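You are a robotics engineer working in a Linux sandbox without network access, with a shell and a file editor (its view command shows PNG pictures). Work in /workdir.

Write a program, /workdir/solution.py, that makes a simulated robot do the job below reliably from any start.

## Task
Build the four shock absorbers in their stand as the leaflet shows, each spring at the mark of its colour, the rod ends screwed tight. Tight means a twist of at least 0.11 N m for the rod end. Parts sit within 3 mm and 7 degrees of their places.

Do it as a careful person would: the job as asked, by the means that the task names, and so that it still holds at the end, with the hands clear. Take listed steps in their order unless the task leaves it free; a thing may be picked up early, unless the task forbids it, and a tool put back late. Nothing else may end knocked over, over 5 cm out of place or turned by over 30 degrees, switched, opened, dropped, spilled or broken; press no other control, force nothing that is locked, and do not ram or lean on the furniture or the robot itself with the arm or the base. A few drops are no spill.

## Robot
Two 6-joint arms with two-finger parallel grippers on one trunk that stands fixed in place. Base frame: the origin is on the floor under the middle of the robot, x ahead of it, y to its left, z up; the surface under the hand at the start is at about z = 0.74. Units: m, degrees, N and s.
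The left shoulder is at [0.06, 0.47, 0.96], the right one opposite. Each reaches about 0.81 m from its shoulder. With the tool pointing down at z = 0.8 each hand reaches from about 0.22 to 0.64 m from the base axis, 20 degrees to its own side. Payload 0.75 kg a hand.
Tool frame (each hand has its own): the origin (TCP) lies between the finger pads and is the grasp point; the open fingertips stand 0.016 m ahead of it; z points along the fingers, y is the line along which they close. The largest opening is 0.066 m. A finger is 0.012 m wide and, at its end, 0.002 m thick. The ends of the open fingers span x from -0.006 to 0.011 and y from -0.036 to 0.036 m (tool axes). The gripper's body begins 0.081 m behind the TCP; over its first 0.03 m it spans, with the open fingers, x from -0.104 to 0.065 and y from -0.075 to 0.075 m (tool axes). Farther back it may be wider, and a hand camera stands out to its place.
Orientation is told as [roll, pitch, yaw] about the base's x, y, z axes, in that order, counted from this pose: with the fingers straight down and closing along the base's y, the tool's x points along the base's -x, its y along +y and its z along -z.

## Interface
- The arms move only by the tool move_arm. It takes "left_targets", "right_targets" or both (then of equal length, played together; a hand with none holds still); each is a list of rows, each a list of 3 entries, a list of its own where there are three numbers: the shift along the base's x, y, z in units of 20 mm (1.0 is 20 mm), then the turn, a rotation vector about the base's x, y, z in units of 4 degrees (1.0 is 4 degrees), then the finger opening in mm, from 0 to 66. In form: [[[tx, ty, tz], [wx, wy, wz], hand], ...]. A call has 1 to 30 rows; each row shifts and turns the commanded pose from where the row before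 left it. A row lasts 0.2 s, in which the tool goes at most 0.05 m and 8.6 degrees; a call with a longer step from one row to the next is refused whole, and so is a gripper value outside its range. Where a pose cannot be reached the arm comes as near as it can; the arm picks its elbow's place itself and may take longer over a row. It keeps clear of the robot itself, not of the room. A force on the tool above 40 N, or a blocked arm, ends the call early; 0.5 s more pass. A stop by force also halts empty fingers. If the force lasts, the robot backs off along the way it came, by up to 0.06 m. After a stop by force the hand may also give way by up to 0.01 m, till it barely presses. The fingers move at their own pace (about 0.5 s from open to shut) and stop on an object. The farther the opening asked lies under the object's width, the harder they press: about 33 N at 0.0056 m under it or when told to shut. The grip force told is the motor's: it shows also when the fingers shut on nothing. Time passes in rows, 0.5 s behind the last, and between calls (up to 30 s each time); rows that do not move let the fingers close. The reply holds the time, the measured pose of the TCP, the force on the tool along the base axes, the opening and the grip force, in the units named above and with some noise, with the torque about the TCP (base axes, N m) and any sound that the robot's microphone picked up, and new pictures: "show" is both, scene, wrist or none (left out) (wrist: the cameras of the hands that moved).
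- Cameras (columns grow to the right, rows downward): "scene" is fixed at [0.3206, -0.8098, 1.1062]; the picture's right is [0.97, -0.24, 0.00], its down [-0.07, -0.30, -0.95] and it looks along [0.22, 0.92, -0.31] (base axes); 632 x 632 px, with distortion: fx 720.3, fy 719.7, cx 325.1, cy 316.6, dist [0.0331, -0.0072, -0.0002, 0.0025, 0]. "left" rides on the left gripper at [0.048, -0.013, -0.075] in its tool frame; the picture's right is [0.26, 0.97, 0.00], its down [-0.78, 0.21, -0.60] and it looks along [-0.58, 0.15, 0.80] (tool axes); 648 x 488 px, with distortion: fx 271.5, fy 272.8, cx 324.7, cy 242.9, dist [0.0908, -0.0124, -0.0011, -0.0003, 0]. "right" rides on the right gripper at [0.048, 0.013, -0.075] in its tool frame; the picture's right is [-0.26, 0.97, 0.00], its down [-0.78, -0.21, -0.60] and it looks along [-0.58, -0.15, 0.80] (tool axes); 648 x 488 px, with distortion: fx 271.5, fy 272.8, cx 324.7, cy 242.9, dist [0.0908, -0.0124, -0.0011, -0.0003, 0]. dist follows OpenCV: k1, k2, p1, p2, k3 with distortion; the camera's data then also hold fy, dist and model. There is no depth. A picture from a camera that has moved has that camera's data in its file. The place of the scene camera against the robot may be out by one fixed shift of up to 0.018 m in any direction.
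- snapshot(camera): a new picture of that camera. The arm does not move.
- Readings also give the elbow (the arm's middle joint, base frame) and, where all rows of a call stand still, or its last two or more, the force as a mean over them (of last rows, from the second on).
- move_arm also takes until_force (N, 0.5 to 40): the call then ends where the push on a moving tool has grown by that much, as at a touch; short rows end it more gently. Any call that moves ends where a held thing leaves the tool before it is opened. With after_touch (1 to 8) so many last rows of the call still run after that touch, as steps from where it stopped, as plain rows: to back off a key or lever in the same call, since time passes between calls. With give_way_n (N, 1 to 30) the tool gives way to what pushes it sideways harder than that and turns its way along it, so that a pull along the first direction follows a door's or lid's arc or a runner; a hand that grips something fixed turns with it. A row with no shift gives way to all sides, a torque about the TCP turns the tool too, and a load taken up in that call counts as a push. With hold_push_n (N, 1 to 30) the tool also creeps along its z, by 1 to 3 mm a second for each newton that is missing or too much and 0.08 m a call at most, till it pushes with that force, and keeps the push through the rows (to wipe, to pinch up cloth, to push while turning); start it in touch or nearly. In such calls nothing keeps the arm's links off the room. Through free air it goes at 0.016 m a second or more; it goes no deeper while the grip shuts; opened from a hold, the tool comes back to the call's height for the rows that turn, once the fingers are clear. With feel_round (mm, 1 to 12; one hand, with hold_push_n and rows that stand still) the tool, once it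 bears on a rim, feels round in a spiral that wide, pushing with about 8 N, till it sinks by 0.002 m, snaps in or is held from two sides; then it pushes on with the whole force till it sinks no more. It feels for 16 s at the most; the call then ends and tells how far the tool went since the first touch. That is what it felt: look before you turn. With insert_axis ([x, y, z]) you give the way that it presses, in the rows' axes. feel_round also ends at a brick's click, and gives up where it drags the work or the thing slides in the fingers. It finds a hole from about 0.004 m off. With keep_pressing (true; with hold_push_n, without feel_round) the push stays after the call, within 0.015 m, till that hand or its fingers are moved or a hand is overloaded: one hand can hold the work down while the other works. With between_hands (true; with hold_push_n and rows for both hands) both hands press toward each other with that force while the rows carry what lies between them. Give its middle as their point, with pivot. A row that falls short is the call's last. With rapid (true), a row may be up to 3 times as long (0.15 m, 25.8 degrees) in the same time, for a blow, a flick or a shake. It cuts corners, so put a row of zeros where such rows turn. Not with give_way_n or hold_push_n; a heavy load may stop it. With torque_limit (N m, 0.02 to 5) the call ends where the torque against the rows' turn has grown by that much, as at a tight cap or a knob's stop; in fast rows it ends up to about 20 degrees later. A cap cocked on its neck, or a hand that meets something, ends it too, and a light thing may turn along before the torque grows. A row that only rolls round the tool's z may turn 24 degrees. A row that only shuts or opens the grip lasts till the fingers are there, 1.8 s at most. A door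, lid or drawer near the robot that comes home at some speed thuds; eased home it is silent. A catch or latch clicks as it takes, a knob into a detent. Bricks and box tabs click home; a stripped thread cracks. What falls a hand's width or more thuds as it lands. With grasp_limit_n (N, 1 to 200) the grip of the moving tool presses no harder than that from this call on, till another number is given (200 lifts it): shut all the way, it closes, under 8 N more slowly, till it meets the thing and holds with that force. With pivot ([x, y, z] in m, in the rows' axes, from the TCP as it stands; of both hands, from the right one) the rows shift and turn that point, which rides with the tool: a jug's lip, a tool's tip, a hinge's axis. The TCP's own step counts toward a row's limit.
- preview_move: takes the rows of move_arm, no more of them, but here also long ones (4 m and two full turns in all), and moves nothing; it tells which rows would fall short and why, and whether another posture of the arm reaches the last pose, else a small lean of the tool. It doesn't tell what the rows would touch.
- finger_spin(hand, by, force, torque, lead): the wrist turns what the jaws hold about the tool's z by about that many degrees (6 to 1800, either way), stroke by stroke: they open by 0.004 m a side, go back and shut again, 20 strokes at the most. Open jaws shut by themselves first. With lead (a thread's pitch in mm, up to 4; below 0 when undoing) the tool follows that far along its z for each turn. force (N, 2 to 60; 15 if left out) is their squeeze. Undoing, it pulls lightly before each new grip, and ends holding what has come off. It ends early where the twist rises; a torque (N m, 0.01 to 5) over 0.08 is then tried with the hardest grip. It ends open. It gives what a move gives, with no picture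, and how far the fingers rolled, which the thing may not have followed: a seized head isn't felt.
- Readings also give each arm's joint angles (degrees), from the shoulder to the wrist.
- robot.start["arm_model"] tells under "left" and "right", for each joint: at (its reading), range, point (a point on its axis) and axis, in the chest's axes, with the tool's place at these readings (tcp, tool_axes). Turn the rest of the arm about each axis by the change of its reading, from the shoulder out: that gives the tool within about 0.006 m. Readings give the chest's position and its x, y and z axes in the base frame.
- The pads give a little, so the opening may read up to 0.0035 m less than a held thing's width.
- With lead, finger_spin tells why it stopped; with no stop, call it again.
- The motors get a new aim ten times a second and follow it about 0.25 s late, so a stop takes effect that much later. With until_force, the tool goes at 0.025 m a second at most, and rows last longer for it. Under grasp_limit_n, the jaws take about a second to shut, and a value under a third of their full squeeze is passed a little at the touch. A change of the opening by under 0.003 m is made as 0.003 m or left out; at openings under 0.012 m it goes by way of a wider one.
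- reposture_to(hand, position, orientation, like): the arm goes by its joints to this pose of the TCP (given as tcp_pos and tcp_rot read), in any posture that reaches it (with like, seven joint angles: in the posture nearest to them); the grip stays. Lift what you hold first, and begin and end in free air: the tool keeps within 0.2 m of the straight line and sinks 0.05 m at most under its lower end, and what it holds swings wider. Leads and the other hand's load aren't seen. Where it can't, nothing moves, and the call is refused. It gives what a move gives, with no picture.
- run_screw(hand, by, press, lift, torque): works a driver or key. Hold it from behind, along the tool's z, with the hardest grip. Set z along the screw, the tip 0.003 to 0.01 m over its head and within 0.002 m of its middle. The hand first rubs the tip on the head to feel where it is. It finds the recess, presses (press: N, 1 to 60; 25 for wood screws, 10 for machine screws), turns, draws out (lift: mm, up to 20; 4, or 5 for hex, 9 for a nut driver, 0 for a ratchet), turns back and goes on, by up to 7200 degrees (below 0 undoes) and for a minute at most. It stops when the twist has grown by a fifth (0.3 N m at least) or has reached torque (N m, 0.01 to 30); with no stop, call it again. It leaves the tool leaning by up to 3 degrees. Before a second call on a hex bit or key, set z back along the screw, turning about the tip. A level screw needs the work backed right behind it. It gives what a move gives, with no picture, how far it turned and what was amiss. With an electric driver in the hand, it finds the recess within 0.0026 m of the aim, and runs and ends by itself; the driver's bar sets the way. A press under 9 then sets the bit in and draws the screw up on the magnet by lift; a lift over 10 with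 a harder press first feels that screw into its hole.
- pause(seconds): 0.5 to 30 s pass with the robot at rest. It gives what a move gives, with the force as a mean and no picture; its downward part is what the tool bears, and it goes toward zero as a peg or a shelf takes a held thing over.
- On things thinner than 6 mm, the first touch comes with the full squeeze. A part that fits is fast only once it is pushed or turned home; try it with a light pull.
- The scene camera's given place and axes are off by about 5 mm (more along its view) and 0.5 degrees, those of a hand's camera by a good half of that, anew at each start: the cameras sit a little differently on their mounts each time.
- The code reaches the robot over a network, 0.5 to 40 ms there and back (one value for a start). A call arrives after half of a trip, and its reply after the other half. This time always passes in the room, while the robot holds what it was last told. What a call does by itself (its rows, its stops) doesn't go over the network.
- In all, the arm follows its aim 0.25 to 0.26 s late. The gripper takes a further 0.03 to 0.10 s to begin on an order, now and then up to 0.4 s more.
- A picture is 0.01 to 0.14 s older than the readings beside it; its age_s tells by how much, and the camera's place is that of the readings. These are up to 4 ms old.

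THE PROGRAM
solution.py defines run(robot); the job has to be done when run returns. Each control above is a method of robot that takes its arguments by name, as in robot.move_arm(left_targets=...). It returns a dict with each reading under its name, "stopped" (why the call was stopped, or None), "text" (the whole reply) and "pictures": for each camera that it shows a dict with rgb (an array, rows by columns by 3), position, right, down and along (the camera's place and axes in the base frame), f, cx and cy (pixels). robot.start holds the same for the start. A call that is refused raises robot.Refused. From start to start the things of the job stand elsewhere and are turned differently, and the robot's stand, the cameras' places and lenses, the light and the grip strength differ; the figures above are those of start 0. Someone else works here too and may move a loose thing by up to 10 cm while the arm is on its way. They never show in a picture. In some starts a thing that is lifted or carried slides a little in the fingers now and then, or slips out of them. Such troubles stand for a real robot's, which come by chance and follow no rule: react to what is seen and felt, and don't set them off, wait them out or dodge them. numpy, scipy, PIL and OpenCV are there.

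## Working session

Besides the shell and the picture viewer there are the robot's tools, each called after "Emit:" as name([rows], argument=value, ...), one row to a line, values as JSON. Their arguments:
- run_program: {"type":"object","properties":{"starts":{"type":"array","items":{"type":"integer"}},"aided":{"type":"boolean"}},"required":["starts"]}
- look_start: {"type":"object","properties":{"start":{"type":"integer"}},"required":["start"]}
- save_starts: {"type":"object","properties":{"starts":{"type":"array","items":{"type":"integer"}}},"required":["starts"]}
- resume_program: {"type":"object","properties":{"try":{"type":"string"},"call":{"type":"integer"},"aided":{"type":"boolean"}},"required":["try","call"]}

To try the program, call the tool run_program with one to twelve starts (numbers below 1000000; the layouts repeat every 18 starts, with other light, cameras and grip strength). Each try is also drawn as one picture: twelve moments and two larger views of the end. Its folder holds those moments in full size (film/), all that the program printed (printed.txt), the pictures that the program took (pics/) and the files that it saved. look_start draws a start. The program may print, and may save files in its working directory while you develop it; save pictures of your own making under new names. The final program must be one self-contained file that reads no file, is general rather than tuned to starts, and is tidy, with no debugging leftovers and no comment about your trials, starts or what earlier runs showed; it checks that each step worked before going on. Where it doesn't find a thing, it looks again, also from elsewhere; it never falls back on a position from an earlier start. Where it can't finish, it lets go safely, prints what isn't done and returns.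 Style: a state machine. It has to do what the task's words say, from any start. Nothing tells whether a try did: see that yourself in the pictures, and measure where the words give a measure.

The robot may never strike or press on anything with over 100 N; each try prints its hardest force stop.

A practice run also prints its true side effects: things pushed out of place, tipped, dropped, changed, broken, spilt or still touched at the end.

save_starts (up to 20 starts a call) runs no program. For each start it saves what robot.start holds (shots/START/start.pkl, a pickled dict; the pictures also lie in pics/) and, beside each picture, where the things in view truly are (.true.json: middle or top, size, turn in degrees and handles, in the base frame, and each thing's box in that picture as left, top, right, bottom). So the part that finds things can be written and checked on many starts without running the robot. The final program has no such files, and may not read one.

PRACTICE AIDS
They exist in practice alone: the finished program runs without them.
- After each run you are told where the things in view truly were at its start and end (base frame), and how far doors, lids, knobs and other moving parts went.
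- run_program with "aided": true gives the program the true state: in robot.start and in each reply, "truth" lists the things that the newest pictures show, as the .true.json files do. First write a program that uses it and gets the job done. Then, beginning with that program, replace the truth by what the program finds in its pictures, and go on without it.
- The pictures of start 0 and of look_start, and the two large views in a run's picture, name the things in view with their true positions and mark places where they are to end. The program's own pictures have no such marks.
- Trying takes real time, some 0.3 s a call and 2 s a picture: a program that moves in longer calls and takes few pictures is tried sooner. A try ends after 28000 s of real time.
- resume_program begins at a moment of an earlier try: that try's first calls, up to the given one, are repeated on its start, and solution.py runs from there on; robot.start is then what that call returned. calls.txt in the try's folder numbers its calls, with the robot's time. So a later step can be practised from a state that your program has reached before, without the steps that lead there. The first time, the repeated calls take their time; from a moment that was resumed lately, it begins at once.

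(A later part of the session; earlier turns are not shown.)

```bash
cd /workdir; cat src/60_plan.py src/65_moves.py src/75_screw.py
```

```text
# ---------------------------------------------------------------- planning

PARKED = np.array([-10.0, 0, 95, 0, 80, 0])
BODY_MARGIN = 5.0
AMPLE = 20.0
OVER_PARTS = 72.0
TURNS = np.arange(0, 360, 7.5)
NO_BALLS = np.zeros((0, 4))


def clearance(tools, opening, balls, load=NO_BALLS, tip_allowance=0.0):
    """Room to spare for the hand, and for balls that ride with it, at each of the tool poses."""
    shape = tools.shape[:-2]
    tools = tools.reshape(-1, 4, 4)
    bodies = [(solid, 0.0) for solid in finger_solids(opening)] + [(solid, BODY_MARGIN) for solid in HAND_BODY]
    room = np.full(len(tools), AMPLE)
    backward = inverse(tools)
    for solid, margin in bodies:
        corners = carry(tools, solid.corners)
        above = corners[..., 2] - ground_at(corners, 3)
        above = np.where((solid.corners[:, 2] > 0) & (above > 0), above + tip_allowance, above)
        before = np.minimum(LEAFLET.distance(corners), TOY.distance(corners))
        room = np.minimum(room, np.minimum(above, before).min(-1) - margin)
        low, high = corners.min(1) - AMPLE - margin, corners.max(1) + AMPLE + margin
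        which, ball = np.nonzero((balls[:, 2] + balls[:, 3] > low[:, 2:]) & (room > 0)[:, None])
        near = np.maximum(low[which] - balls[ball, :3], balls[ball, :3] - high[which]).max(1) < balls[ball, 3]
        which, ball = which[near], ball[near]
        local = carry(backward[which], balls[ball, None, :3])[:, 0]
        np.minimum.at(room, which, solid.distance(local) - balls[ball, 3] - margin)
    for point, radius in zip(load[:, :3], load[:, 3]):
        places = carry(tools, point[None])
        room = np.minimum.reduce([room, (length(places - balls[:, :3]) - balls[:, 3]).min(1) - radius,
                                  (places[..., 2] - ground_at(places))[:, 0] - radius])
    return room.reshape(shape)


def joint_comfort(joints):
    """Zero for a posture well inside the arm's range, rising toward its ends, infinite outside."""
    inside = np.minimum(joints - JOINT_LOW, JOINT_HIGH - joints)
    cost = (np.clip(1 - inside / [20, 8, 22, 20, 12, 15], 0, 1) ** 2 * [1, 2, 4, 1, 3, 1]).sum(-1)
    return np.where((inside > [0, 0.5, 3, 3, 2, 3]).all(-1), cost, np.inf)


def rate_poses(arm, tools, rises, opening, balls):
    """Cost of tool poses that are approached from straight above; infinite where that can't be done."""
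    stack = np.array([raised(tools, rise) for rise in rises])
    joints = arm.model.joints(stack)
    cost = joint_comfort(joints).max(0)
    cost[(abs(np.diff(joints, axis=0)) > 45).any((0, -1)) | (tools[..., 2, 2] > -0.15)] = np.inf
    room = np.full(cost.shape, AMPLE)
    for poses, postures in zip(stack, joints):
        usable = np.isfinite(cost) & (room > 0.5)
        room[usable] = np.minimum.reduce([room[usable], clearance(poses[usable], opening, balls, tip_allowance=AMPLE),
                                          arm.trunk_room(postures[usable]) + 2])
    return cost + np.where(room > 0.5, 6 * np.exp(-np.maximum(room, 0) / 4), np.inf)


def climb(arm, joints, balls, load):
    """Joint path straight up from a posture, till the hand and its load would pass over the parts round about."""
    tool = arm.model.tool(joints)
    lowest = balls_at(tool, np.vstack([load, [(4, 0, FINGER_TIP, 5)]])) @ [0, 0, 1, -1]
    near = length(balls[:, :2] - carry(tool, PAD_POINT)[:2]) < 30
    level = (balls[near] @ [0, 0, 1, 1] + 5).max(initial=OVER_PARTS)
    path = arm.model.joints(np.array([raised(tool, rise) for rise in np.arange(0, max(level - lowest.min(), 1), 4)]))
    fine = arm.can_reach(path) & (abs(np.diff(path, axis=0, prepend=path[:1])).max(1) < 15)
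    return np.vstack([joints, path[1:][np.logical_and.accumulate(fine[1:])]])


def route(arm, start, goal, balls, load):
    """Joint path between postures, arched high enough to pass over everything; None if there is none."""
    time = np.linspace(0, 1, 49)[:, None]
    arch = np.sin(np.pi / 2 * np.clip(np.minimum(time, 1 - time) / 0.35, 0, 1))
    best = (-np.inf, None)
    for lift, fold in ((0, 0), (4, 0), (9, 0), (15, 0), (14, 14), (23, 0), (25, 20), (34, 0), (40, 25)):
        share = time ** 2 * (3 - 2 * time) if lift else time
        path = start + share * (goal - start) + arch * [0, -lift, fold, 0, 0, 0]
        room = np.minimum(clearance(arm.model.tool(path), max(arm.opening, arm.asked), balls, load), arm.trunk_room(path) + 12)
        ramps = [min(end, 10) - 1.5 + np.cumsum(np.r_[0, length(np.diff(links(arm.sign, way)[3][:, :3, 3], axis=0))]) / 6
                 for end, way in ((room[0], path), (room[-1], path[::-1]))]
        spare = (room - np.minimum(np.minimum(ramps[0], ramps[1][::-1]), 16)).min()
        if spare >= 0:
            return path
        if room.min() > 0 and spare > best[0]:
            best = (spare, path)
    return best[1]


CELLS = box_corners(np.arange(-220, 181, 20), np.arange(-590, 591, 20), [5])
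CELLS = CELLS[np.all([solid.distance(CELLS) > 8 for solid in (STAND_PLATE, TOY, LEAFLET)], 0)]


def overlooks(arm, scenery):
    """Postures with the camera above the bench, the camera's place in each, and how well it sees each cell."""
    eyes = box_corners(np.arange(-170, 111, 70), arm.sign * np.arange(75, -500, -60), [245])
    turned = np.concatenate([hanging(arm.sign * heading, tilt, np.arange(-90, 91, 45))
                             for heading, tilt in ((40, 0), (40, 18), (0, 22), (80, 22), (40, 36))])
    tools = np.tile(turned, (len(eyes), 1, 1, 1))
    tools[..., :3, 3] = eyes[:, None] - turned[:, :3, :3] @ arm.mount[:3, 3]
    joints = arm.model.joints(tools)
    which, turn = np.nonzero(joint_comfort(joints) < 1)
    ticks = np.linspace(-1.2, 1.2, 97)
    ways = box_corners(ticks, ticks, [1])
    free = (abs(ways[:, :2]) < [1.02, 0.78]).all(1)
    for solid in finger_solids(WIDEST):
        free &= ~solid.hides(arm.mount[:3, 3], carry(arm.mount, 300 * ways), 5)
    local = carry(inverse(tools[which, turn] @ arm.mount), CELLS)
    index = np.clip((local[..., :2] / np.maximum(local[..., 2:], 1) + 1.2) * 40 + 0.5, 0, 96).astype(int)
    quality = np.array([np.clip((58 - angle_between(eye - CELLS, UP)) / 16, 0, 1)
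                        * ~np.any([solid.hides(eye, CELLS, 5) for solid in scenery], 0) for eye in eyes])
    return joints[which, turn], eyes[which], quality[which] * free.reshape(97, 97)[index[..., 0], index[..., 1]]


def stand_view(arm, heading=30, tilt=25, roll=0, distance=260):
    """A posture in which the camera sees the stand from so far, clear of the fingers even when they are shut."""
    tool = hanging(arm.sign * heading, tilt, arm.sign * roll)
    tool[:3, 3] = -tool[:3, :3] @ (arm.mount[:3, 3] + distance * unit(np.array([-0.25, -0.1 * arm.sign, 1])))
    return arm.model.joints(tool)


def row_view(arm):
    """The posture in which the camera sees the whole row of shock absorbers between the open fingers."""
    tool = hanging(arm.sign * 30, 2)
    tool[:3, 3] = (-178, -arm.sign * 80, 215) - tool[:3, :3] @ arm.mount[:3, 3]
    return arm.model.joints(tool)


def plan_views(arms, wanted, least, balls, scenery, used):
    """Arms and postures that see the cells as often as wanted, and how often they do.

    A view has to add least cells; used holds the camera's places so far, which are not taken twice.
    """
    options = [overlooks(arm, scenery) for arm in arms]
    owners = [arm for arm, option in zip(arms, options) for _ in option[0]]
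    postures, eyes, quality = (np.concatenate(column) for column in zip(*options))
    usable = np.array([tuple(eye) not in used for eye in eyes])
    chosen, seen = [], np.zeros(len(CELLS))
    while True:
        gain = np.minimum(quality, np.maximum(wanted - seen, 0)).sum(1) * usable
        best = np.argmax(gain * (1 - abs(postures[:, 5]) / 900))
        if gain[best] < least:
            break
        arm, usable[best] = owners[best], False
        if min(clearance(arm.model.tool(postures[best]), WIDEST, balls), arm.trunk_room(postures[best]) + 8) > 15:
            chosen.append(best)
            seen += quality[best]
            usable &= (eyes != eyes[best]).any(1)
            used.add(tuple(eyes[best]))
    views = []
    for arm in sorted(arms, key=lambda arm: -abs(arm.joints - PARKED).max()):
        own, last = [index for index in chosen if owners[index] is arm], arm.joints
        while own:
            nearest = min(own, key=lambda index: abs(postures[index] - last).max())
            own.remove(nearest)
            last = postures[nearest]
            views.append((arm, last))
    return views, seen


# ---------------------------------------------------------------- moves of parts

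HOVER = 35.0
ENTRY_ROOM = 9.0
PICK_RISES = (0, 15, HOVER)
PICK_GAPS = ((16.0, 0.0), (8.0, 2.5))
RELEASE_GAP = 9.0
REGRASP = 4.0
SPOTS = box_corners(np.arange(-160, 121, 10), np.arange(-270, 271, 10), [0])
BETWEEN_ARMS = (-90, 0, 0)
OUT_OF_THE_WAY = ((-70, 230, 0), (-30, -210, 0))


def free_spots(balls, near, count):
    """Places on the board, well apart and near a point, with room to set a part down."""
    spots = SPOTS[length(SPOTS - near) < 125]
    room = (length(spots[:, None, :2] - balls[:, :2]) - balls[:, 3]).min(1)
    chosen = []
    for index in np.argsort(0.15 * length(spots - near) - np.minimum(room, 55)):
        if room[index] > 26 and all(length(spots[index] - spot) > 45 for spot in chosen):
            chosen.append(spots[index])
    return chosen[:count]


def poor_sight(arm, tools, kind):
    """Cost of the camera's line of sight: a damper is best measured from the side, the others from above."""
    sight = carry(tools, [PAD_POINT]) - carry(tools, [arm.mount[:3, 3]])
    slope = angle_between(sight[..., 0, :], -UP)
    return np.maximum(75 - slope, 0) / 5 if kind is DAMPER else np.minimum(slope / 45, 1.5) ** 2


class Stop:
    """Poses in which a part may be left, and what it costs to go on from each; rest is None in the stand."""

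    def __init__(self, poses, rises, rest=None, onward=0.0):
        self.poses, self.rises, self.rest, self.onward = poses, rises, rest, np.full(len(poses), onward)

    def rate(self, arm, kind, holds, balls):
        """Cost of reaching each pose with each hold."""
        tools = self.poses[:, None] @ holds
        cost = rate_poses(arm, tools, self.rises, kind.width + RELEASE_GAP, balls)
        return cost if self.rest else cost + poor_sight(arm, tools, kind)


def slot_stop(kind, slot):
    turns = np.array([0.0, 180]) if kind is DAMPER else TURNS
    top = BLOCK_TOP if kind is DAMPER else SHOCK_TOP
    return Stop(shift(0, slot, kind.seat) @ rz(turns), np.linspace(0, top + ENTRY_ROOM - kind.seat, 4))


def bench_stops(rests, spots, onward):
    return [Stop(shift(*spot) @ rz(TURNS[::2]) @ rest.pose, PICK_RISES, rest, onward) for rest in rests for spot in spots]


def with_regrasps(arms, kind, last, rests, balls, penalty):
    """The stop in the stand, and stops on the board valued by the best way on from them."""
    stops = bench_stops(rests, free_spots(balls, BETWEEN_ARMS, 4), np.inf)
    holds = np.concatenate([rest.holds for rest in rests])
    owners = [rest for rest in rests for _ in rest.holds]
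    tables = [[stop.rate(arm, kind, holds, balls) for stop in [last] + stops] for arm in arms]
    for _ in rests:
        onwards = [np.min([(cost + stop.onward[:, None]).min(0) for cost, stop in zip(table, [last] + stops)], 0)
                   for table in tables]
        for index, stop in enumerate(stops, 1):
            own = [owner is stop.rest for owner in owners]
            best = np.min([(table[index] + onward)[:, own].min(1) for table, onward in zip(tables, onwards)], 0)
            best = np.full(len(best), best.min()) if stop.rest.round else np.maximum.reduce(
                [best, np.minimum(np.roll(best, 1), best + 2), np.minimum(np.roll(best, -1), best + 2)])
            stop.onward = best + penalty + (0 if stop.rest.standing else 2)
    return [last] + [stop for stop in stops if np.isfinite(stop.onward).any()]


class Move:
    """An arm takes a part by a grasp and leaves it in a goal pose at one of the stops.

    The hold is the tool's pose in the part's frame.
    """

    def __init__(self, cost, arm=None, part=None, stops=(), grasp=None, hold=None, opening=None, stop=None, goal=None):
        self.cost, self.arm, self.part, self.stops = cost, arm, part, stops
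        self.grasp, self.hold, self.opening, self.stop, self.goal = grasp, hold, opening, stop, goal
        self.mishaps = 0


def departure(keep, tools):
    """Cost of giving up a planned tool pose for these."""
    return 0 if keep is None else np.minimum(length(gap(keep, tools)[..., 3:]) / 5, 3)


def best_stops(arm, kind, holds, stops, balls, keep=None):
    """For each hold the least cost of leaving the part somewhere, with the stop and the pose."""
    costs = np.concatenate([stop.rate(arm, kind, holds, balls) + stop.onward[:, None]
                            + departure(keep, stop.poses[:, None] @ holds) for stop in stops])
    choices = [(stop, pose) for stop in stops for pose in stop.poses]
    return costs.min(0), [choices[index] for index in costs.argmin(0)]


def pick_costs(arm, part, grasps, balls):
    return np.array([rate_poses(arm, grasps, PICK_RISES, part.kind.width + room, balls) + extra
                     for room, extra in PICK_GAPS]) + 8 * abs(grasps[..., 2, 1])


def best_move(arms, part, stops, balls, keep=None):
    """The cheapest move of a resting part to one of the stops; a grasp like the one to keep is favoured."""
    best = Move(np.inf)
    for arm, side in itertools.product(arms, part.sides):
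        grasps = side.grasps(TURNS)
        costs = pick_costs(arm, part, grasps, balls) + departure(keep, grasps)
        usable = np.nonzero(np.isfinite(costs).any((0, 1)))[0]
        if not len(usable) or not stops:
            continue
        holds = inverse(side.pose) @ grasps[0, usable]
        onward, choices = best_stops(arm, part.kind, holds, stops, balls)
        costs = costs[..., usable] + onward
        room, turn, lean = np.unravel_index(np.argmin(costs), costs.shape)
        if costs.min() < best.cost:
            best = Move(costs.min(), arm, part, stops, grasps[turn, usable[lean]], holds[lean],
                        part.kind.width + PICK_GAPS[room][0], *choices[lean])
    return best


def ease_of_taking(arms, part, balls):
    return min(pick_costs(arm, part, side.grasps(TURNS[::2]), balls).min() for arm in arms for side in part.sides)


def next_move(arms, parts, slot, obstacles, penalty):
    """The best move that brings one of the parts into the slot, or on its way there."""
    kind = parts[0].kind
    last = slot_stop(kind, slot)
    penalty += 20 * (kind is DAMPER)
    for rests in ([], kind.rests[:1], kind.rests)[:len(kind.rests) + 1]:
        stops = with_regrasps(arms, kind, last, rests, obstacles(), penalty) if rests else [last]
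        move = min((best_move(arms, part, stops, obstacles(part)) for part in parts), key=lambda move: move.cost)
        if move.cost < penalty + (14 if rests else 2):
            break
    return move


def move_aside(arms, part, obstacles, keep_free=NO_BALLS):
    """The best move that leaves a part out of the way and within easy reach, upright if it can be."""
    balls = np.vstack([obstacles(part), keep_free])
    spots = [spot for near in OUT_OF_THE_WAY for spot in free_spots(balls, near, 3)]
    stops = bench_stops(part.kind.rests[:1], spots, 0.0) + bench_stops([part.rest], spots, REGRASP)
    return best_move(arms, part, stops, obstacles(part))

# ---------------------------------------------------------------- screwing

EYE_HEIGHT = 18.0
EYE_IN_TOOL = np.array([0.0, 0.0, 11.4])
THREAD_PITCH, THREAD_ANGLE = 0.75, 2150.0
FREE_ANGLE, MOST_ANGLE = 2090.0, 3000.0
FORK, LIGHT_PINCH = 25.0, 9.0
NARROWEST_RIM, NARROWEST_FLATS = 10.2, 4.5
SWING, WRENCH_STEP = 45.0, 11.5
SEATING_TORQUE, PRISING_TORQUE, TIGHT_TORQUE = 0.17, 0.15, 0.195


class Screwing:
    """Turns a rod end by its eye, with a tool that leans as far as the arm's reach demands.

    While the thread runs free, the last joint alone spins it in half turns with a light pinch. A hard pinch with
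    leaning jaws would push the stand away, so it is tightened in quarter turns about the rod's own axis.
    The torques are those at the wrist, with a margin for its friction.
    """

    def __init__(self, arms, slot, first_yaw):
        self.slot, self.first_yaw = slot, first_yaw
        self.turned = 0.0
        self.torques = collections.deque([0.0], 3)
        self.tight = False
        self.arm = min(arms, key=lambda arm: length(self.eye - arm.model.shoulder))
        self.spin_tilt, self.wrench_tilt = self.least_tilt(np.zeros(1)), self.least_tilt(np.array([-SWING, SWING + 5]))

    @property
    def eye(self):
        return np.array([0, self.slot, ROD_END.seat + EYE_HEIGHT - THREAD_PITCH * min(self.turned, THREAD_ANGLE) / 360])

    @property
    def heading(self):
        return yaw_of(self.eye - self.arm.model.shoulder)

    @property
    def free(self):
        return self.turned < FREE_ANGLE - 10 and self.torques[-1] < SEATING_TORQUE

    def on_eye(self, swing, tilt):
        """The tool's pose with its axis through the eye and its jaws upright, swung about the rod."""
        return shift(*self.eye) @ hanging(self.heading + swing, tilt) @ shift(*-EYE_IN_TOOL)

    def least_tilt(self, swings):
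        """The tilt that keeps the elbow bent at these swings."""
        return next((tilt for tilt in range(45)
                     if (self.arm.model.joints(self.on_eye(swings, tilt))[:, 2] > 62 - 0.75 * tilt).all()), 45)

    # ------------------------------------------------------------ spinning

    @property
    def angle(self):
        return self.arm.sign * self.arm.command[5]

    @property
    def posture(self):
        return np.r_[self.arm.model.joints(self.on_eye(0, self.spin_tilt))[:5], self.arm.joints[5]]

    @property
    def spin_start(self):
        """The tool's pose in which the jaws close on the rim of the eye."""
        tools = self.arm.model.tool(np.c_[np.tile(self.posture[:5], (180, 1)), np.arange(-90.0, 90)])
        return tools[np.argmin(abs(unit(tools[:, :2, 1]) @ rz(self.first_yaw - self.turned)[:2, 0]))]

    def pinch(self):
        """Centre the fork if need be and shut it; where it meets the eye's flats, try a quarter turn off."""
        arm = self.arm
        for _ in range(3):
            goal = arm.model.tool(self.posture)
            error = carry(arm.tool, EYE_IN_TOOL) - carry(goal, EYE_IN_TOOL)
            if length(error[:2]) > 2.5 or not -4 < error[2] < 2.5:
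                arm.descend(goal, 6, EYE_IN_TOOL)
            arm.grip(LIGHT_PINCH, 200)
            if arm.opening > NARROWEST_RIM:
                return
            self.go_back(90 if self.angle > -60 else -90)
        raise Blocked("the rod end's eye could not be gripped")

    def go_back(self, degrees):
        """Let go, steer against the arm's creep, and roll back."""
        arm, posture = self.arm, self.posture
        angle = arm.command[5]
        arm.grip(FORK)
        command = arm.resting_command(posture) + np.clip(2 * (posture - arm.joints), -0.8 * FRICTION, 0.8 * FRICTION)
        arm.resync(np.r_[command[:5], angle])
        arm.roll(-degrees)

    def spin(self):
        """One stroke on the free thread; it ends with the fork open."""
        self.pinch()
        degrees = min(90 - self.angle, FREE_ANGLE - self.turned)
        self.turned += degrees
        self.arm.roll(degrees, rest=1)
        self.torques.append(self.arm.torque)
        if self.free:
            self.go_back(180)
        else:
            self.arm.grip(FORK)

    # ------------------------------------------------------------ tightening

    @property
    def first_swing(self):
        """The swing at which the jaws meet the eye squarely, on its rim or on its flats."""
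        return (self.first_yaw - self.turned - self.heading + SWING - 10) % 90 - SWING + 10

    @property
    def wrench_start(self):
        return self.on_eye(self.first_swing, self.wrench_tilt)

    def arc(self, first, last, count):
        return self.arm.model.joints(self.on_eye(np.linspace(first, last, count), self.wrench_tilt))

    def turn(self, first, last):
        self.turned += first - last
        self.arm.follow(self.arc(first, last, 3)[1:], rest=1, gain=0)
        self.torques.append(self.arm.torque)

    def wrench(self):
        """One stroke with the hardest grip, in small steps till the rod end is tight; it ends with the fork open.

        Where the eye begins to prise the jaws apart, less torque will do, since a slip could loosen it again.
        """
        arm, first = self.arm, self.first_swing
        arm.grip(0, 200)
        pinched = arm.opening
        if pinched < NARROWEST_FLATS:
            raise Blocked("the rod end's eye could not be gripped")
        swings = np.linspace(first, -SWING, int((first + SWING) / WRENCH_STEP) + 2)
        for before, swing in zip(swings, swings[1:]):
            self.turn(before, swing)
            self.tight = np.mean(self.torques) > (PRISING_TORQUE if arm.opening > pinched + 0.8 else TIGHT_TORQUE)
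            if self.tight:
                break
        arm.grip(FORK)
        if not self.tight:
            arm.follow(arm.paced(self.arc(-SWING, self.first_swing, 46)), gain=0)
            arm.descend(self.wrench_start, 4, EYE_IN_TOOL)
```

```bash
cd /workdir; cat src/80_job.py | head -270
```

```text
# ---------------------------------------------------------------- the job

STAND_GUESS = (465.0, 35.0, BOARD_HEIGHT)
CALIBRATION_VIEWS = ((30, 10, 0, 270), (65, 35, -30, 230), (10, 40, 30, 200), (40, 25, 60, 220), (45, 20, -70, 200))
STACK_TOPS = (0, 68, 68, 100, 107, 133)
SLOT_TRIES = ((0, 0, 0), (0, 1.3, 0), (0, 0.4, 7), (0, 0.4, -7), (0, -1.3, 0), (-1.1, 0.6, 0), (1.1, 0.6, 0),
              (-1.1, -0.6, 0), (1.1, -0.6, 0), (0, 0.4, 13), (0, 0.4, -13), (-2.3, 0, 0), (2.3, 0, 0))
ROD_TRIES = np.vstack([np.zeros(3), carry(rz(90), ring_points(2, 0, 6))[[0, 3, 1, 4, 2, 5]], ring_points(3.5, 0, 6)])
NEARBY = 150.0
PATIENCE = 8


class State(enum.Enum):
    CALIBRATE = enum.auto()
    SURVEY = enum.auto()
    CHOOSE = enum.auto()
    APPROACH = enum.auto()
    PICK = enum.auto()
    CARRY = enum.auto()
    SET_DOWN = enum.auto()
    PUT_BACK = enum.auto()
    FIT = enum.auto()
    INSPECT = enum.auto()
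    SCREW = enum.auto()
    TIGHTEN = enum.auto()
    RECOVER = enum.auto()
    FINISH = enum.auto()
    DONE = enum.auto()


class Builder:
    """The state machine. Each state is the method of its name, and returns the next state."""

    def __init__(self, robot):
        self.robot = robot
        self.arms = [Arm(robot, name, shift(*-np.array(STAND_GUESS))) for name in ("left", "right")]
        self.loose = []
        self.stacks = {slot: [] for slot in SLOTS}
        self.screwings = {}
        self.abandoned = {}
        self.setbacks = collections.Counter()
        self.regrasps = collections.Counter()
        self.slot = SLOTS[0]
        self.move = self.held = self.focus = None
        self.anchors, self.tidied, self.missed = [], [], []
        self.caught = False

    # ------------------------------------------------------------ what is known

    @property
    def built(self):
        return [part for stack in self.stacks.values() for part in stack]

    @property
    def tight(self):
        return [slot for slot, work in self.screwings.items() if work.tight]

    @property
    def open_slots(self):
        return [slot for slot in SLOTS if slot not in self.tight and slot not in self.abandoned]

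    @property
    def task(self):
        return self.slot, len(self.stacks[self.slot])

    @property
    def empty_handed(self):
        return self.arm.opening < max(self.held.kind.width - 8, 3)

    @property
    def stack_solids(self):
        return [drum(13, 0, STACK_TOPS[len(stack)]).at(shift(0, slot, 0)) for slot, stack in self.stacks.items() if stack]

    @property
    def aim(self):
        """The tool's pose that puts the held part at the goal, as near as can be to the pose planned."""
        move = self.move
        tools = move.goal @ rz(np.arange(-180, 180) if self.held.kind is not DAMPER else [0]) @ inverse(self.held.pose)
        return tools[np.argmin(length(gap(move.goal @ move.hold, tools)[:, 3:]))]

    @property
    def strayed(self):
        """How far the aim lies from the pose planned, as a share of what the plan leaves room for."""
        change = gap(self.move.goal @ self.move.hold, self.aim)
        return max(length(change[:3]) / 5, length(change[3:]) / 7)

    def obstacles(self, but=None):
        return np.vstack([FIXED_BALLS] + [part.balls for part in self.loose + self.built if part is not but])

    def lacking(self, parts):
        """How many parts of each kind and paint the job still needs beyond these."""
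        needed = [(kind, paint_for(kind, slot)) for slot in self.open_slots for kind in KINDS[len(self.stacks[slot]):]]
        return collections.Counter(needed) - collections.Counter((part.kind, part.paint) for part in parts)

    def setback(self, reason):
        """Count a failed step; a shock absorber that fails too often at one step is left as it is."""
        self.setbacks[self.task] += 1
        if self.setbacks[self.task] > PATIENCE:
            self.abandoned.setdefault(self.slot, reason)

    # ------------------------------------------------------------ moving and looking

    def travel(self, arm, goal, **options):
        """Take an arm to a posture, with the other one parked out of its way."""
        for other in self.arms:
            if other is not arm and goal is not PARKED and abs(other.joints - PARKED).max() > 5:
                self.travel(other, PARKED)
        self.arm = arm
        balls, load = self.obstacles(), self.held.balls if self.held else NO_BALLS
        up, down = climb(arm, arm.joints, balls, load), climb(arm, goal, balls, load)[::-1]
        if length(gap(arm.tool, arm.model.tool(goal))) < 25:
            up, down = up[:1], down[-1:]
        over = route(arm, up[-1], down[0], balls, load)
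        if over is None:
            raise Blocked("no clear way")
        legs = [arm.paced(path, pace) for path, pace in ((up, 0.6), (over, 1), (down, 0.6)) if len(path) > 1]
        arm.follow(np.vstack(legs), **options)

    def screens(self, arm):
        return self.stack_solids + ([self.held.solid.at(arm.tool)] if self.held else [])

    def look(self, arm):
        """The hand camera's view, with the camera's pose taken from the stand where that shows."""
        view = arm.view()
        least = 22 if STAND_PLATE.distance(arm.tool[:3, 3] * [1, 1, 0]) < 5 else 160
        sight_stand(arm, view, Fit(np.eye(4), [2, 2, 1.5, 0.6, 0.6, 0.6]), (6, 4, 2.5, 2), least, self.screens(arm))
        return view

    def look_from(self, arm, posture):
        self.travel(arm, posture, rest=2, picture=True)
        return self.look(arm)

    def look_at_stand(self, arm):
        """View the whole stand, from the side if the hand is empty. Where it has slid, the world frame goes with it."""
        self.travel(arm, stand_view(arm) if self.held else row_view(arm), rest=2, picture=True)
        slide = stand_slide(arm.view(), self.screens(arm))
        if slide is not None:
            for each in self.arms:
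                each.model.reframe(inverse(slide))
            self.loose = [part.at(inverse(slide) @ part.pose) for part in self.loose]
        return self.look(arm)

    def paint(self, arm, view):
        return Painting(view, arm.wood, SCENERY + self.stack_solids)

    def measure_held(self, view):
        """Bring the held part's pose in the hand up to date; says whether it is still there."""
        if self.empty_handed:
            return False
        fit, slid = fit_held(view, self.arm.mount, self.held, self.anchors)
        if slid:
            self.anchors = [self.anchors[0], fit.pose]
        if fit.share > 0.35:
            self.held = self.held.at(fit.pose)
        return True

    def measure_roll(self, view):
        """Take the way that a held damper's eye faces from a view, where that differs clearly from what was thought."""
        roll = eye_roll(view, self.arm.tool @ self.held.pose)
        if abs(roll) > 7:
            self.held = self.held.at(self.held.pose @ rz(roll))
            self.anchors = [anchor @ rz(roll) for anchor in self.anchors]

    def release(self, rise):
        """Open the fingers and rise clear of the part."""
        arm, width = self.arm, self.held.kind.width
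        self.held = None
        arm.relax()
        roomy = clearance(arm.tool, width + 16, self.obstacles(), tip_allowance=AMPLE) > 2
        arm.grip(width + (16 if roomy else RELEASE_GAP))
        arm.slide(raised(arm.tool, rise + 8), 8, rest=1)

    def press_down(self, level):
        """Lower the held part in small steps till it bears or its foot is under the level; gives the foot's height."""
        arm, behind = self.arm, 0.0
        while True:
            height = carry(arm.tool, self.held.pose[:3, 3])[2]
            if behind > 4 or height < level:
                return height
            step = 5.0 if height - level > 12 and behind < 2 else 2.5
            behind = 0.9 * behind + step - arm.sink(step)

    def lose_part(self, place):
        self.held, self.focus = None, place
        self.setback("the part was lost")
        return State.INSPECT

    def spare_stops(self):
        return bench_stops(self.held.kind.rests, free_spots(self.obstacles(), BETWEEN_ARMS, 6), 0.0)

    def straddle(self, arm, tool):
        """Bring the open fork down round a rod end's eye."""
        arm.asked = FORK
        self.look_from(arm, arm.model.joints(raised(tool, 25)))
        arm.descend(tool, 12, EYE_IN_TOOL)

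    # ------------------------------------------------------------ states

    def calibrate(self):
        """Find the stand, and view it from several sides to learn each arm's errors."""
        for arm in self.arms:
            self.arm = arm
            arm.find_mount()
            arm.reposture(PARKED)
        for arm in self.arms:
            colours = []
            for setting in CALIBRATION_VIEWS * 2:
                posture = stand_view(arm, *setting)
                if not arm.can_reach(posture):
                    continue
                self.travel(arm, posture, rest=2, picture=True)
                arm.find_mount()
                view = arm.view()
                guess = Fit(np.eye(4), [8, 8, 8, 3, 3, 3]) if colours else Fit(
                    search_labels(view, 110, np.arange(-9, 10, 3), (0.88, 1.0, 1.13)), [8, 8, 20, 6, 6, 3])
                sight_stand(arm, view, guess, (10, 8, 6, 4, 2.5, 2), 100)
                if view.sighted:
                    colours.append(board_colours(view))
                if len(colours) == len(CALIBRATION_VIEWS):
                    break
            if len(colours) < 3:
                self.abandoned = dict.fromkeys(SLOTS, "the stand was not found")
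                return State.FINISH
            arm.wood = np.median(np.vstack(colours), 0)
        return State.SURVEY

    def survey(self):
        """Look over the bench, first round the focus and then ever wider, till no part is lacking."""
        if self.focus is None:
            first = (CELLS[:, 1] > -440) & (CELLS[:, 1] < 340)
            self.loose = []
        else:
            first = length((CELLS - self.focus)[:, :2]) < NEARBY
            self.loose = [part for part in self.loose if length((part.middle - self.focus)[:2]) > NEARBY - 50]
        paintings, found, used, seen = [], [], set(), np.zeros(len(CELLS))
        for wanted, least in ((2 * first, 10), (1.5 + 1.5 * first, 8), (3.0 + first, 4)):
            for arm in self.arms:
                arm.asked = WIDEST
            views, more = plan_views(self.arms, wanted - seen, least, self.obstacles(), SCENERY + self.stack_solids, used)
            seen += more
            paintings += [self.paint(arm, self.look_from(arm, posture)) for arm, posture in views]
            found = find_parts(paintings, self.loose + self.built)
            if not self.lacking(self.loose + [part for part in found if part.sureness > SURE - 0.04]):
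                break
        for part in found:
            if self.lacking(self.loose)[part.kind, part.paint] or part.sureness > SURE + 0.05:
                self.loose.append(part)
        self.focus = None
        return State.CHOOSE

    def choose(self):
        """Take the leaflet's next step: each kind of part goes on all four before the next kind."""
        if not self.open_slots:
            return State.FINISH
        self.slot = min(self.open_slots, key=lambda slot: len(self.stacks[slot]))
        if len(self.stacks[self.slot]) == len(KINDS):
            return State.SCREW
        kind = KINDS[len(self.stacks[self.slot])]
        parts = [part for part in self.loose if part.kind is kind and part.paint == paint_for(kind, self.slot)]
        if not parts:
            self.setbacks[self.task] += PATIENCE // 2
            self.setback(f"no {kind.name} was found")
            return State.INSPECT
        self.move = self.rescue() or next_move(self.arms, parts, self.slot, self.obstacles,
                                               REGRASP * (1 + self.regrasps[self.task]))
        if np.isfinite(self.move.cost):
            return State.APPROACH
        self.move = self.unblock(parts)
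```

```bash
cd /workdir; cat src/80_job.py | tail -n +271
```

```text
        if self.move:
            return State.APPROACH
        self.focus = parts[0].middle
        self.setbacks[self.task] += 2
        self.setback(f"the {kind.name} could not be reached")
        return State.SURVEY

    def rescue(self):
        """A move for a part that the growing stacks would put out of reach, if there is one."""
        for part in self.loose:
            if any(length(part.middle - place) < 10 for place in self.tidied):
                continue
            self.tidied.append(part.middle)
            stage = KINDS.index(part.kind)
            later = np.vstack([FIXED_BALLS] + [other.balls for other in self.loose if KINDS.index(other.kind) > stage]
                              + [balls_at(shift(0, slot, kind.seat), kind.balls) for kind in KINDS[:stage + 1] for slot in SLOTS])
            ease = ease_of_taking(self.arms, part, later)
            if ease > 6 and ease > ease_of_taking(self.arms, part, self.obstacles(part)) + 4:
                move = move_aside(self.arms, part, self.obstacles)
                if np.isfinite(move.cost):
                    return move
        return None

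    def unblock(self, parts):
        """A move that takes away a loose part which keeps the hand from one of these parts."""
        for part in parts:
            for other in sorted(self.loose, key=lambda other: length(other.middle - part.middle))[1:6]:
                rest = np.vstack([FIXED_BALLS] + [one.balls for one in self.loose + self.built if one not in (part, other)])
                if ease_of_taking(self.arms, part, rest) < ease_of_taking(self.arms, part, self.obstacles(part)) - 1:
                    move = move_aside(self.arms, other, self.obstacles, np.r_[part.middle, 70])
                    if np.isfinite(move.cost):
                        self.setback("parts were in the way")
                        return move
        return None

    def approach(self):
        """Hover over the part, and aim the grasp by where the hand's camera sees it now.

        A part that can't be made out from there, but that a new survey has shown in the same place, is taken as shown.
        """
        for _ in range(3):
            move = self.move
            arm, part = move.arm, move.part
            arm.asked = move.opening
            view = self.look_from(arm, arm.model.joints(raised(move.grasp, HOVER)))
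            seen = track(self.paint(arm, view), part)
            if seen is None and any(length(part.middle - place) < 6 for place in self.missed):
                seen = part
            if seen is None:
                self.focus = part.middle
                self.missed.append(part.middle)
                self.setback(f"the {part.kind.name} was not where it had been seen")
                return State.SURVEY
            self.loose[self.loose.index(part)] = seen
            self.move = best_move([arm], seen, move.stops, self.obstacles(seen), keep=move.grasp)
            if not np.isfinite(self.move.cost):
                self.setback(f"the {part.kind.name} could not be reached")
                return State.CHOOSE
            change = gap(move.grasp, self.move.grasp)
            if length(change[:3]) < 15 and length(change[3:]) < 17:
                return State.PICK
        self.setback(f"the {part.kind.name} could not be reached")
        return State.CHOOSE

    def pick(self):
        move, arm = self.move, self.arm
        part = move.part
        arm.asked = move.opening
        top = (part.balls @ [0, 0, 1, 1]).max()
        arm.descend(move.grasp, np.clip(top + 3 - carry(move.grasp, PAD)[:, 2].min(), 10, HOVER - 5))
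        arm.grip(0, part.kind.squeeze)
        self.loose.remove(part)
        self.focus = part.middle
        if arm.opening > part.kind.width + 1.2:
            raise Blocked(f"the fingers met something beside the {part.kind.name}")
        self.anchors = [clamped(inverse(arm.tool) @ move.grasp @ inverse(move.hold), part.rest.contact)]
        arm.slide(raised(arm.tool, HOVER), 8, rest=1, picture=True)
        self.held, self.focus = Part(part.kind, part.paint, self.anchors[0]), None
        return State.CARRY if self.measure_held(self.look(arm)) else self.lose_part(part.middle)

    def carry(self):
        """Take the held part above its stop, which is chosen anew by how the part lies in the hand."""
        arm, move, stand_checked = self.arm, self.move, False
        for _ in range(5):
            hold = inverse(self.held.pose)
            costs, choices = best_stops(arm, self.held.kind, hold[None], move.stops, self.obstacles(), move.goal @ move.hold)
            if not np.isfinite(costs[0]):
                move.stops = self.spare_stops()
                continue
            move.hold, (move.stop, move.goal) = hold, choices[0]
            start = arm.tool[:3, 3]
            view = self.look_from(arm, arm.model.joints(raised(move.goal @ hold, move.stop.rises[-1])))
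            if not self.measure_held(view):
                return self.lose_part((start + arm.tool[:3, 3]) / 2)
            if self.held.kind is DAMPER and (move.mishaps or not move.part.racked):
                self.measure_roll(view)
            if not (move.stop.rest or view.sighted or stand_checked):
                self.look_at_stand(arm)
                stand_checked = True
            elif self.strayed < 1:
                return State.SET_DOWN if move.stop.rest else State.FIT
        raise Blocked("the held part can't be brought to its place")

    def set_down(self):
        arm, move, held = self.arm, self.move, self.held
        tool = self.aim
        arm.slide(raised(tool, 10), 12)
        arm.land(raised(tool, 8), held.pose[:3, 3], 1.0)
        self.press_down(move.goal[2, 3] - 1.5)
        place = (arm.tool @ held.pose)[:3, 3]
        pose = tool @ held.pose
        self.loose.append(Part(held.kind, held.paint, shift(*(place - pose[:3, 3])[:2], 0) @ pose, move.stop.rest))
        self.regrasps[self.task] += 1
        if self.regrasps[self.task] > PATIENCE:
            self.setback(f"no grasp brings the {held.kind.name} to its place")
        self.release(HOVER)
        return State.CHOOSE

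    def put_back(self):
        """Leave the held part where it was taken, to be looked at and grasped anew."""
        arm, move = self.arm, self.move
        then, now = ((balls @ [0, 0, 1, -1]).min() for balls in (move.part.balls, balls_at(move.grasp, self.held.balls)))
        tool = raised(move.grasp, max(then - now, 0) + 1)
        self.travel(arm, arm.model.joints(raised(tool, HOVER)))
        arm.slide(tool, 4, rest=1)
        self.focus = move.part.middle
        self.release(HOVER)
        return State.SURVEY

    def fit(self):
        """Lower the held part onto its damper or into its slot; where it bears too early, lift it and try beside."""
        arm, kind = self.arm, self.held.kind
        for x, y, turn in SLOT_TRIES if kind is DAMPER else ROD_TRIES:
            tool = shift(x, y + self.slot, 0) @ rz(turn) @ shift(0, -self.slot, 0) @ self.aim
            above = raised(tool, kind.entry + 4 - kind.seat)
            arm.slide(raised(above, 2), 8)
            arm.land(above, self.held.pose[:3, 3])
            height = self.press_down(kind.seat - (2 if kind is ROD_END else 0))
            if height < kind.seat + kind.slack:
                part = self.held.at(self.aim @ self.held.pose)
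                self.stacks[self.slot].append(part)
                self.release(self.move.stop.rises[-1])
                step_done = len({len(self.stacks[slot]) for slot in self.open_slots}) == 1
                return State.INSPECT if step_done else State.CHOOSE
            arm.slide(raised(arm.tool, kind.entry + 6 - height), 4, rest=1, picture=True)
            if not self.measure_held(self.look(arm)):
                return self.lose_part(arm.tool[:3, 3])
            if self.strayed > 2:
                break
        raise Blocked(f"the {kind.name} would not go on")

    def inspect(self):
        """Count from the side what each stack holds. A count that surprises needs the other camera's word too."""
        counts = {slot: [] for slot in SLOTS}
        for arm in sorted(self.arms, key=lambda arm: arm is not self.arm):
            arm.asked = WIDEST
            view = self.look_at_stand(arm)
            for slot in SLOTS if view.sighted else ():
                counts[slot] += {parts_shown(view, slot)} - {None}
            if all(len(stack) in counts[slot] for slot, stack in self.stacks.items()):
                break
        for slot, stack in self.stacks.items():
            count = min(counts[slot], key=lambda count: abs(count - len(stack)), default=len(stack))
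            if count < len(stack):
                del stack[count:]
                self.screwings.pop(slot, None)
                self.slot, self.focus = slot, np.array([0, slot, 0])
                self.setback(f"the {KINDS[count].name} does not stay in its seat")
            stack += [Part(kind, paint_for(kind, slot), shift(0, slot, kind.seat)) for kind in KINDS[len(stack):count]]
        return State.SURVEY if self.lacking(self.loose) else State.CHOOSE

    def screw(self):
        """Spin the rod end down its thread, almost to its seat."""
        if self.slot not in self.screwings:
            self.screwings[self.slot] = Screwing(self.arms, self.slot, yaw_of(self.stacks[self.slot][-1].pose[:3, 0]))
        work = self.screwings[self.slot]
        if work.free:
            self.straddle(work.arm, work.spin_start)
            while work.free:
                work.spin()
            work.arm.slide(raised(work.arm.tool, 20), 5)
        return State.TIGHTEN

    def tighten(self):
        work = self.screwings[self.slot]
        self.straddle(work.arm, work.wrench_start)
        while not work.tight and work.turned < MOST_ANGLE:
            work.wrench()
        if not work.tight:
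            self.abandoned[self.slot] = "the rod end does not come tight"
        work.arm.slide(raised(work.arm.tool, 20), 5)
        return State.INSPECT

    def recover(self):
        """After a move was cut short: rise, letting go of what holds the hand down, and take a known posture."""
        arm = self.arm
        arm.trim[:] = 0
        arm.resync(arm.resting_command(arm.joints))
        if self.held:
            foot = carry(arm.tool, self.held.pose[:3, 3])
            on_thread = self.held.kind is ROD_END and length(foot - (0, self.slot, ROD_END.seat - 2)) < 4.5
            if self.empty_handed or on_thread or self.caught:
                self.held, self.focus = None, foot
        if not self.held:
            arm.grip(max(arm.opening + 6, FORK))
        up = arm.straight(raised(arm.tool, max(150 - arm.tool[2, 3], 10)))
        up = up[np.logical_and.accumulate(np.isfinite(up).all(1))]
        self.caught = True
        if len(up) > 1:
            arm.follow(arm.paced(up, 0.3), gain=0)
        self.caught = False
        self.travel(arm, PARKED, gain=0)
        arm.reposture(PARKED)
        if any(each.wood is None for each in self.arms):
            return State.CALIBRATE
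        if not self.held:
            return State.INSPECT
        self.move.mishaps += 1
        self.look_at_stand(arm)
        if self.move.mishaps > 1 or self.slot in self.abandoned:
            self.move.stops = self.spare_stops()
        return State.CARRY if self.move.mishaps < 4 else State.PUT_BACK

    def finish(self):
        for arm in self.arms:
            self.travel(arm, PARKED)
        return State.DONE

    def step(self, state):
        try:
            return getattr(self, state.name.lower())()
        except (Blocked, self.robot.Refused) as trouble:
            self.setback(str(trouble))
            return State.RECOVER if self.setbacks[self.task] < 2 * PATIENCE else State.DONE

    def report(self):
        for number, slot in enumerate(SLOTS, 1):
            if slot not in self.tight:
                missing = [kind.name for kind in KINDS[len(self.stacks[slot]):]]
                print(f"Shock absorber {number} is not finished: {self.abandoned.get(slot, 'the arm could not go on')}.",
                      f"It lacks: {', '.join(missing)}." if missing else "Its rod end is not tight.")


def run(robot):
    builder, state = Builder(robot), State.CALIBRATE
    while state is not State.DONE:
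        state = builder.step(state)
    builder.report()
```

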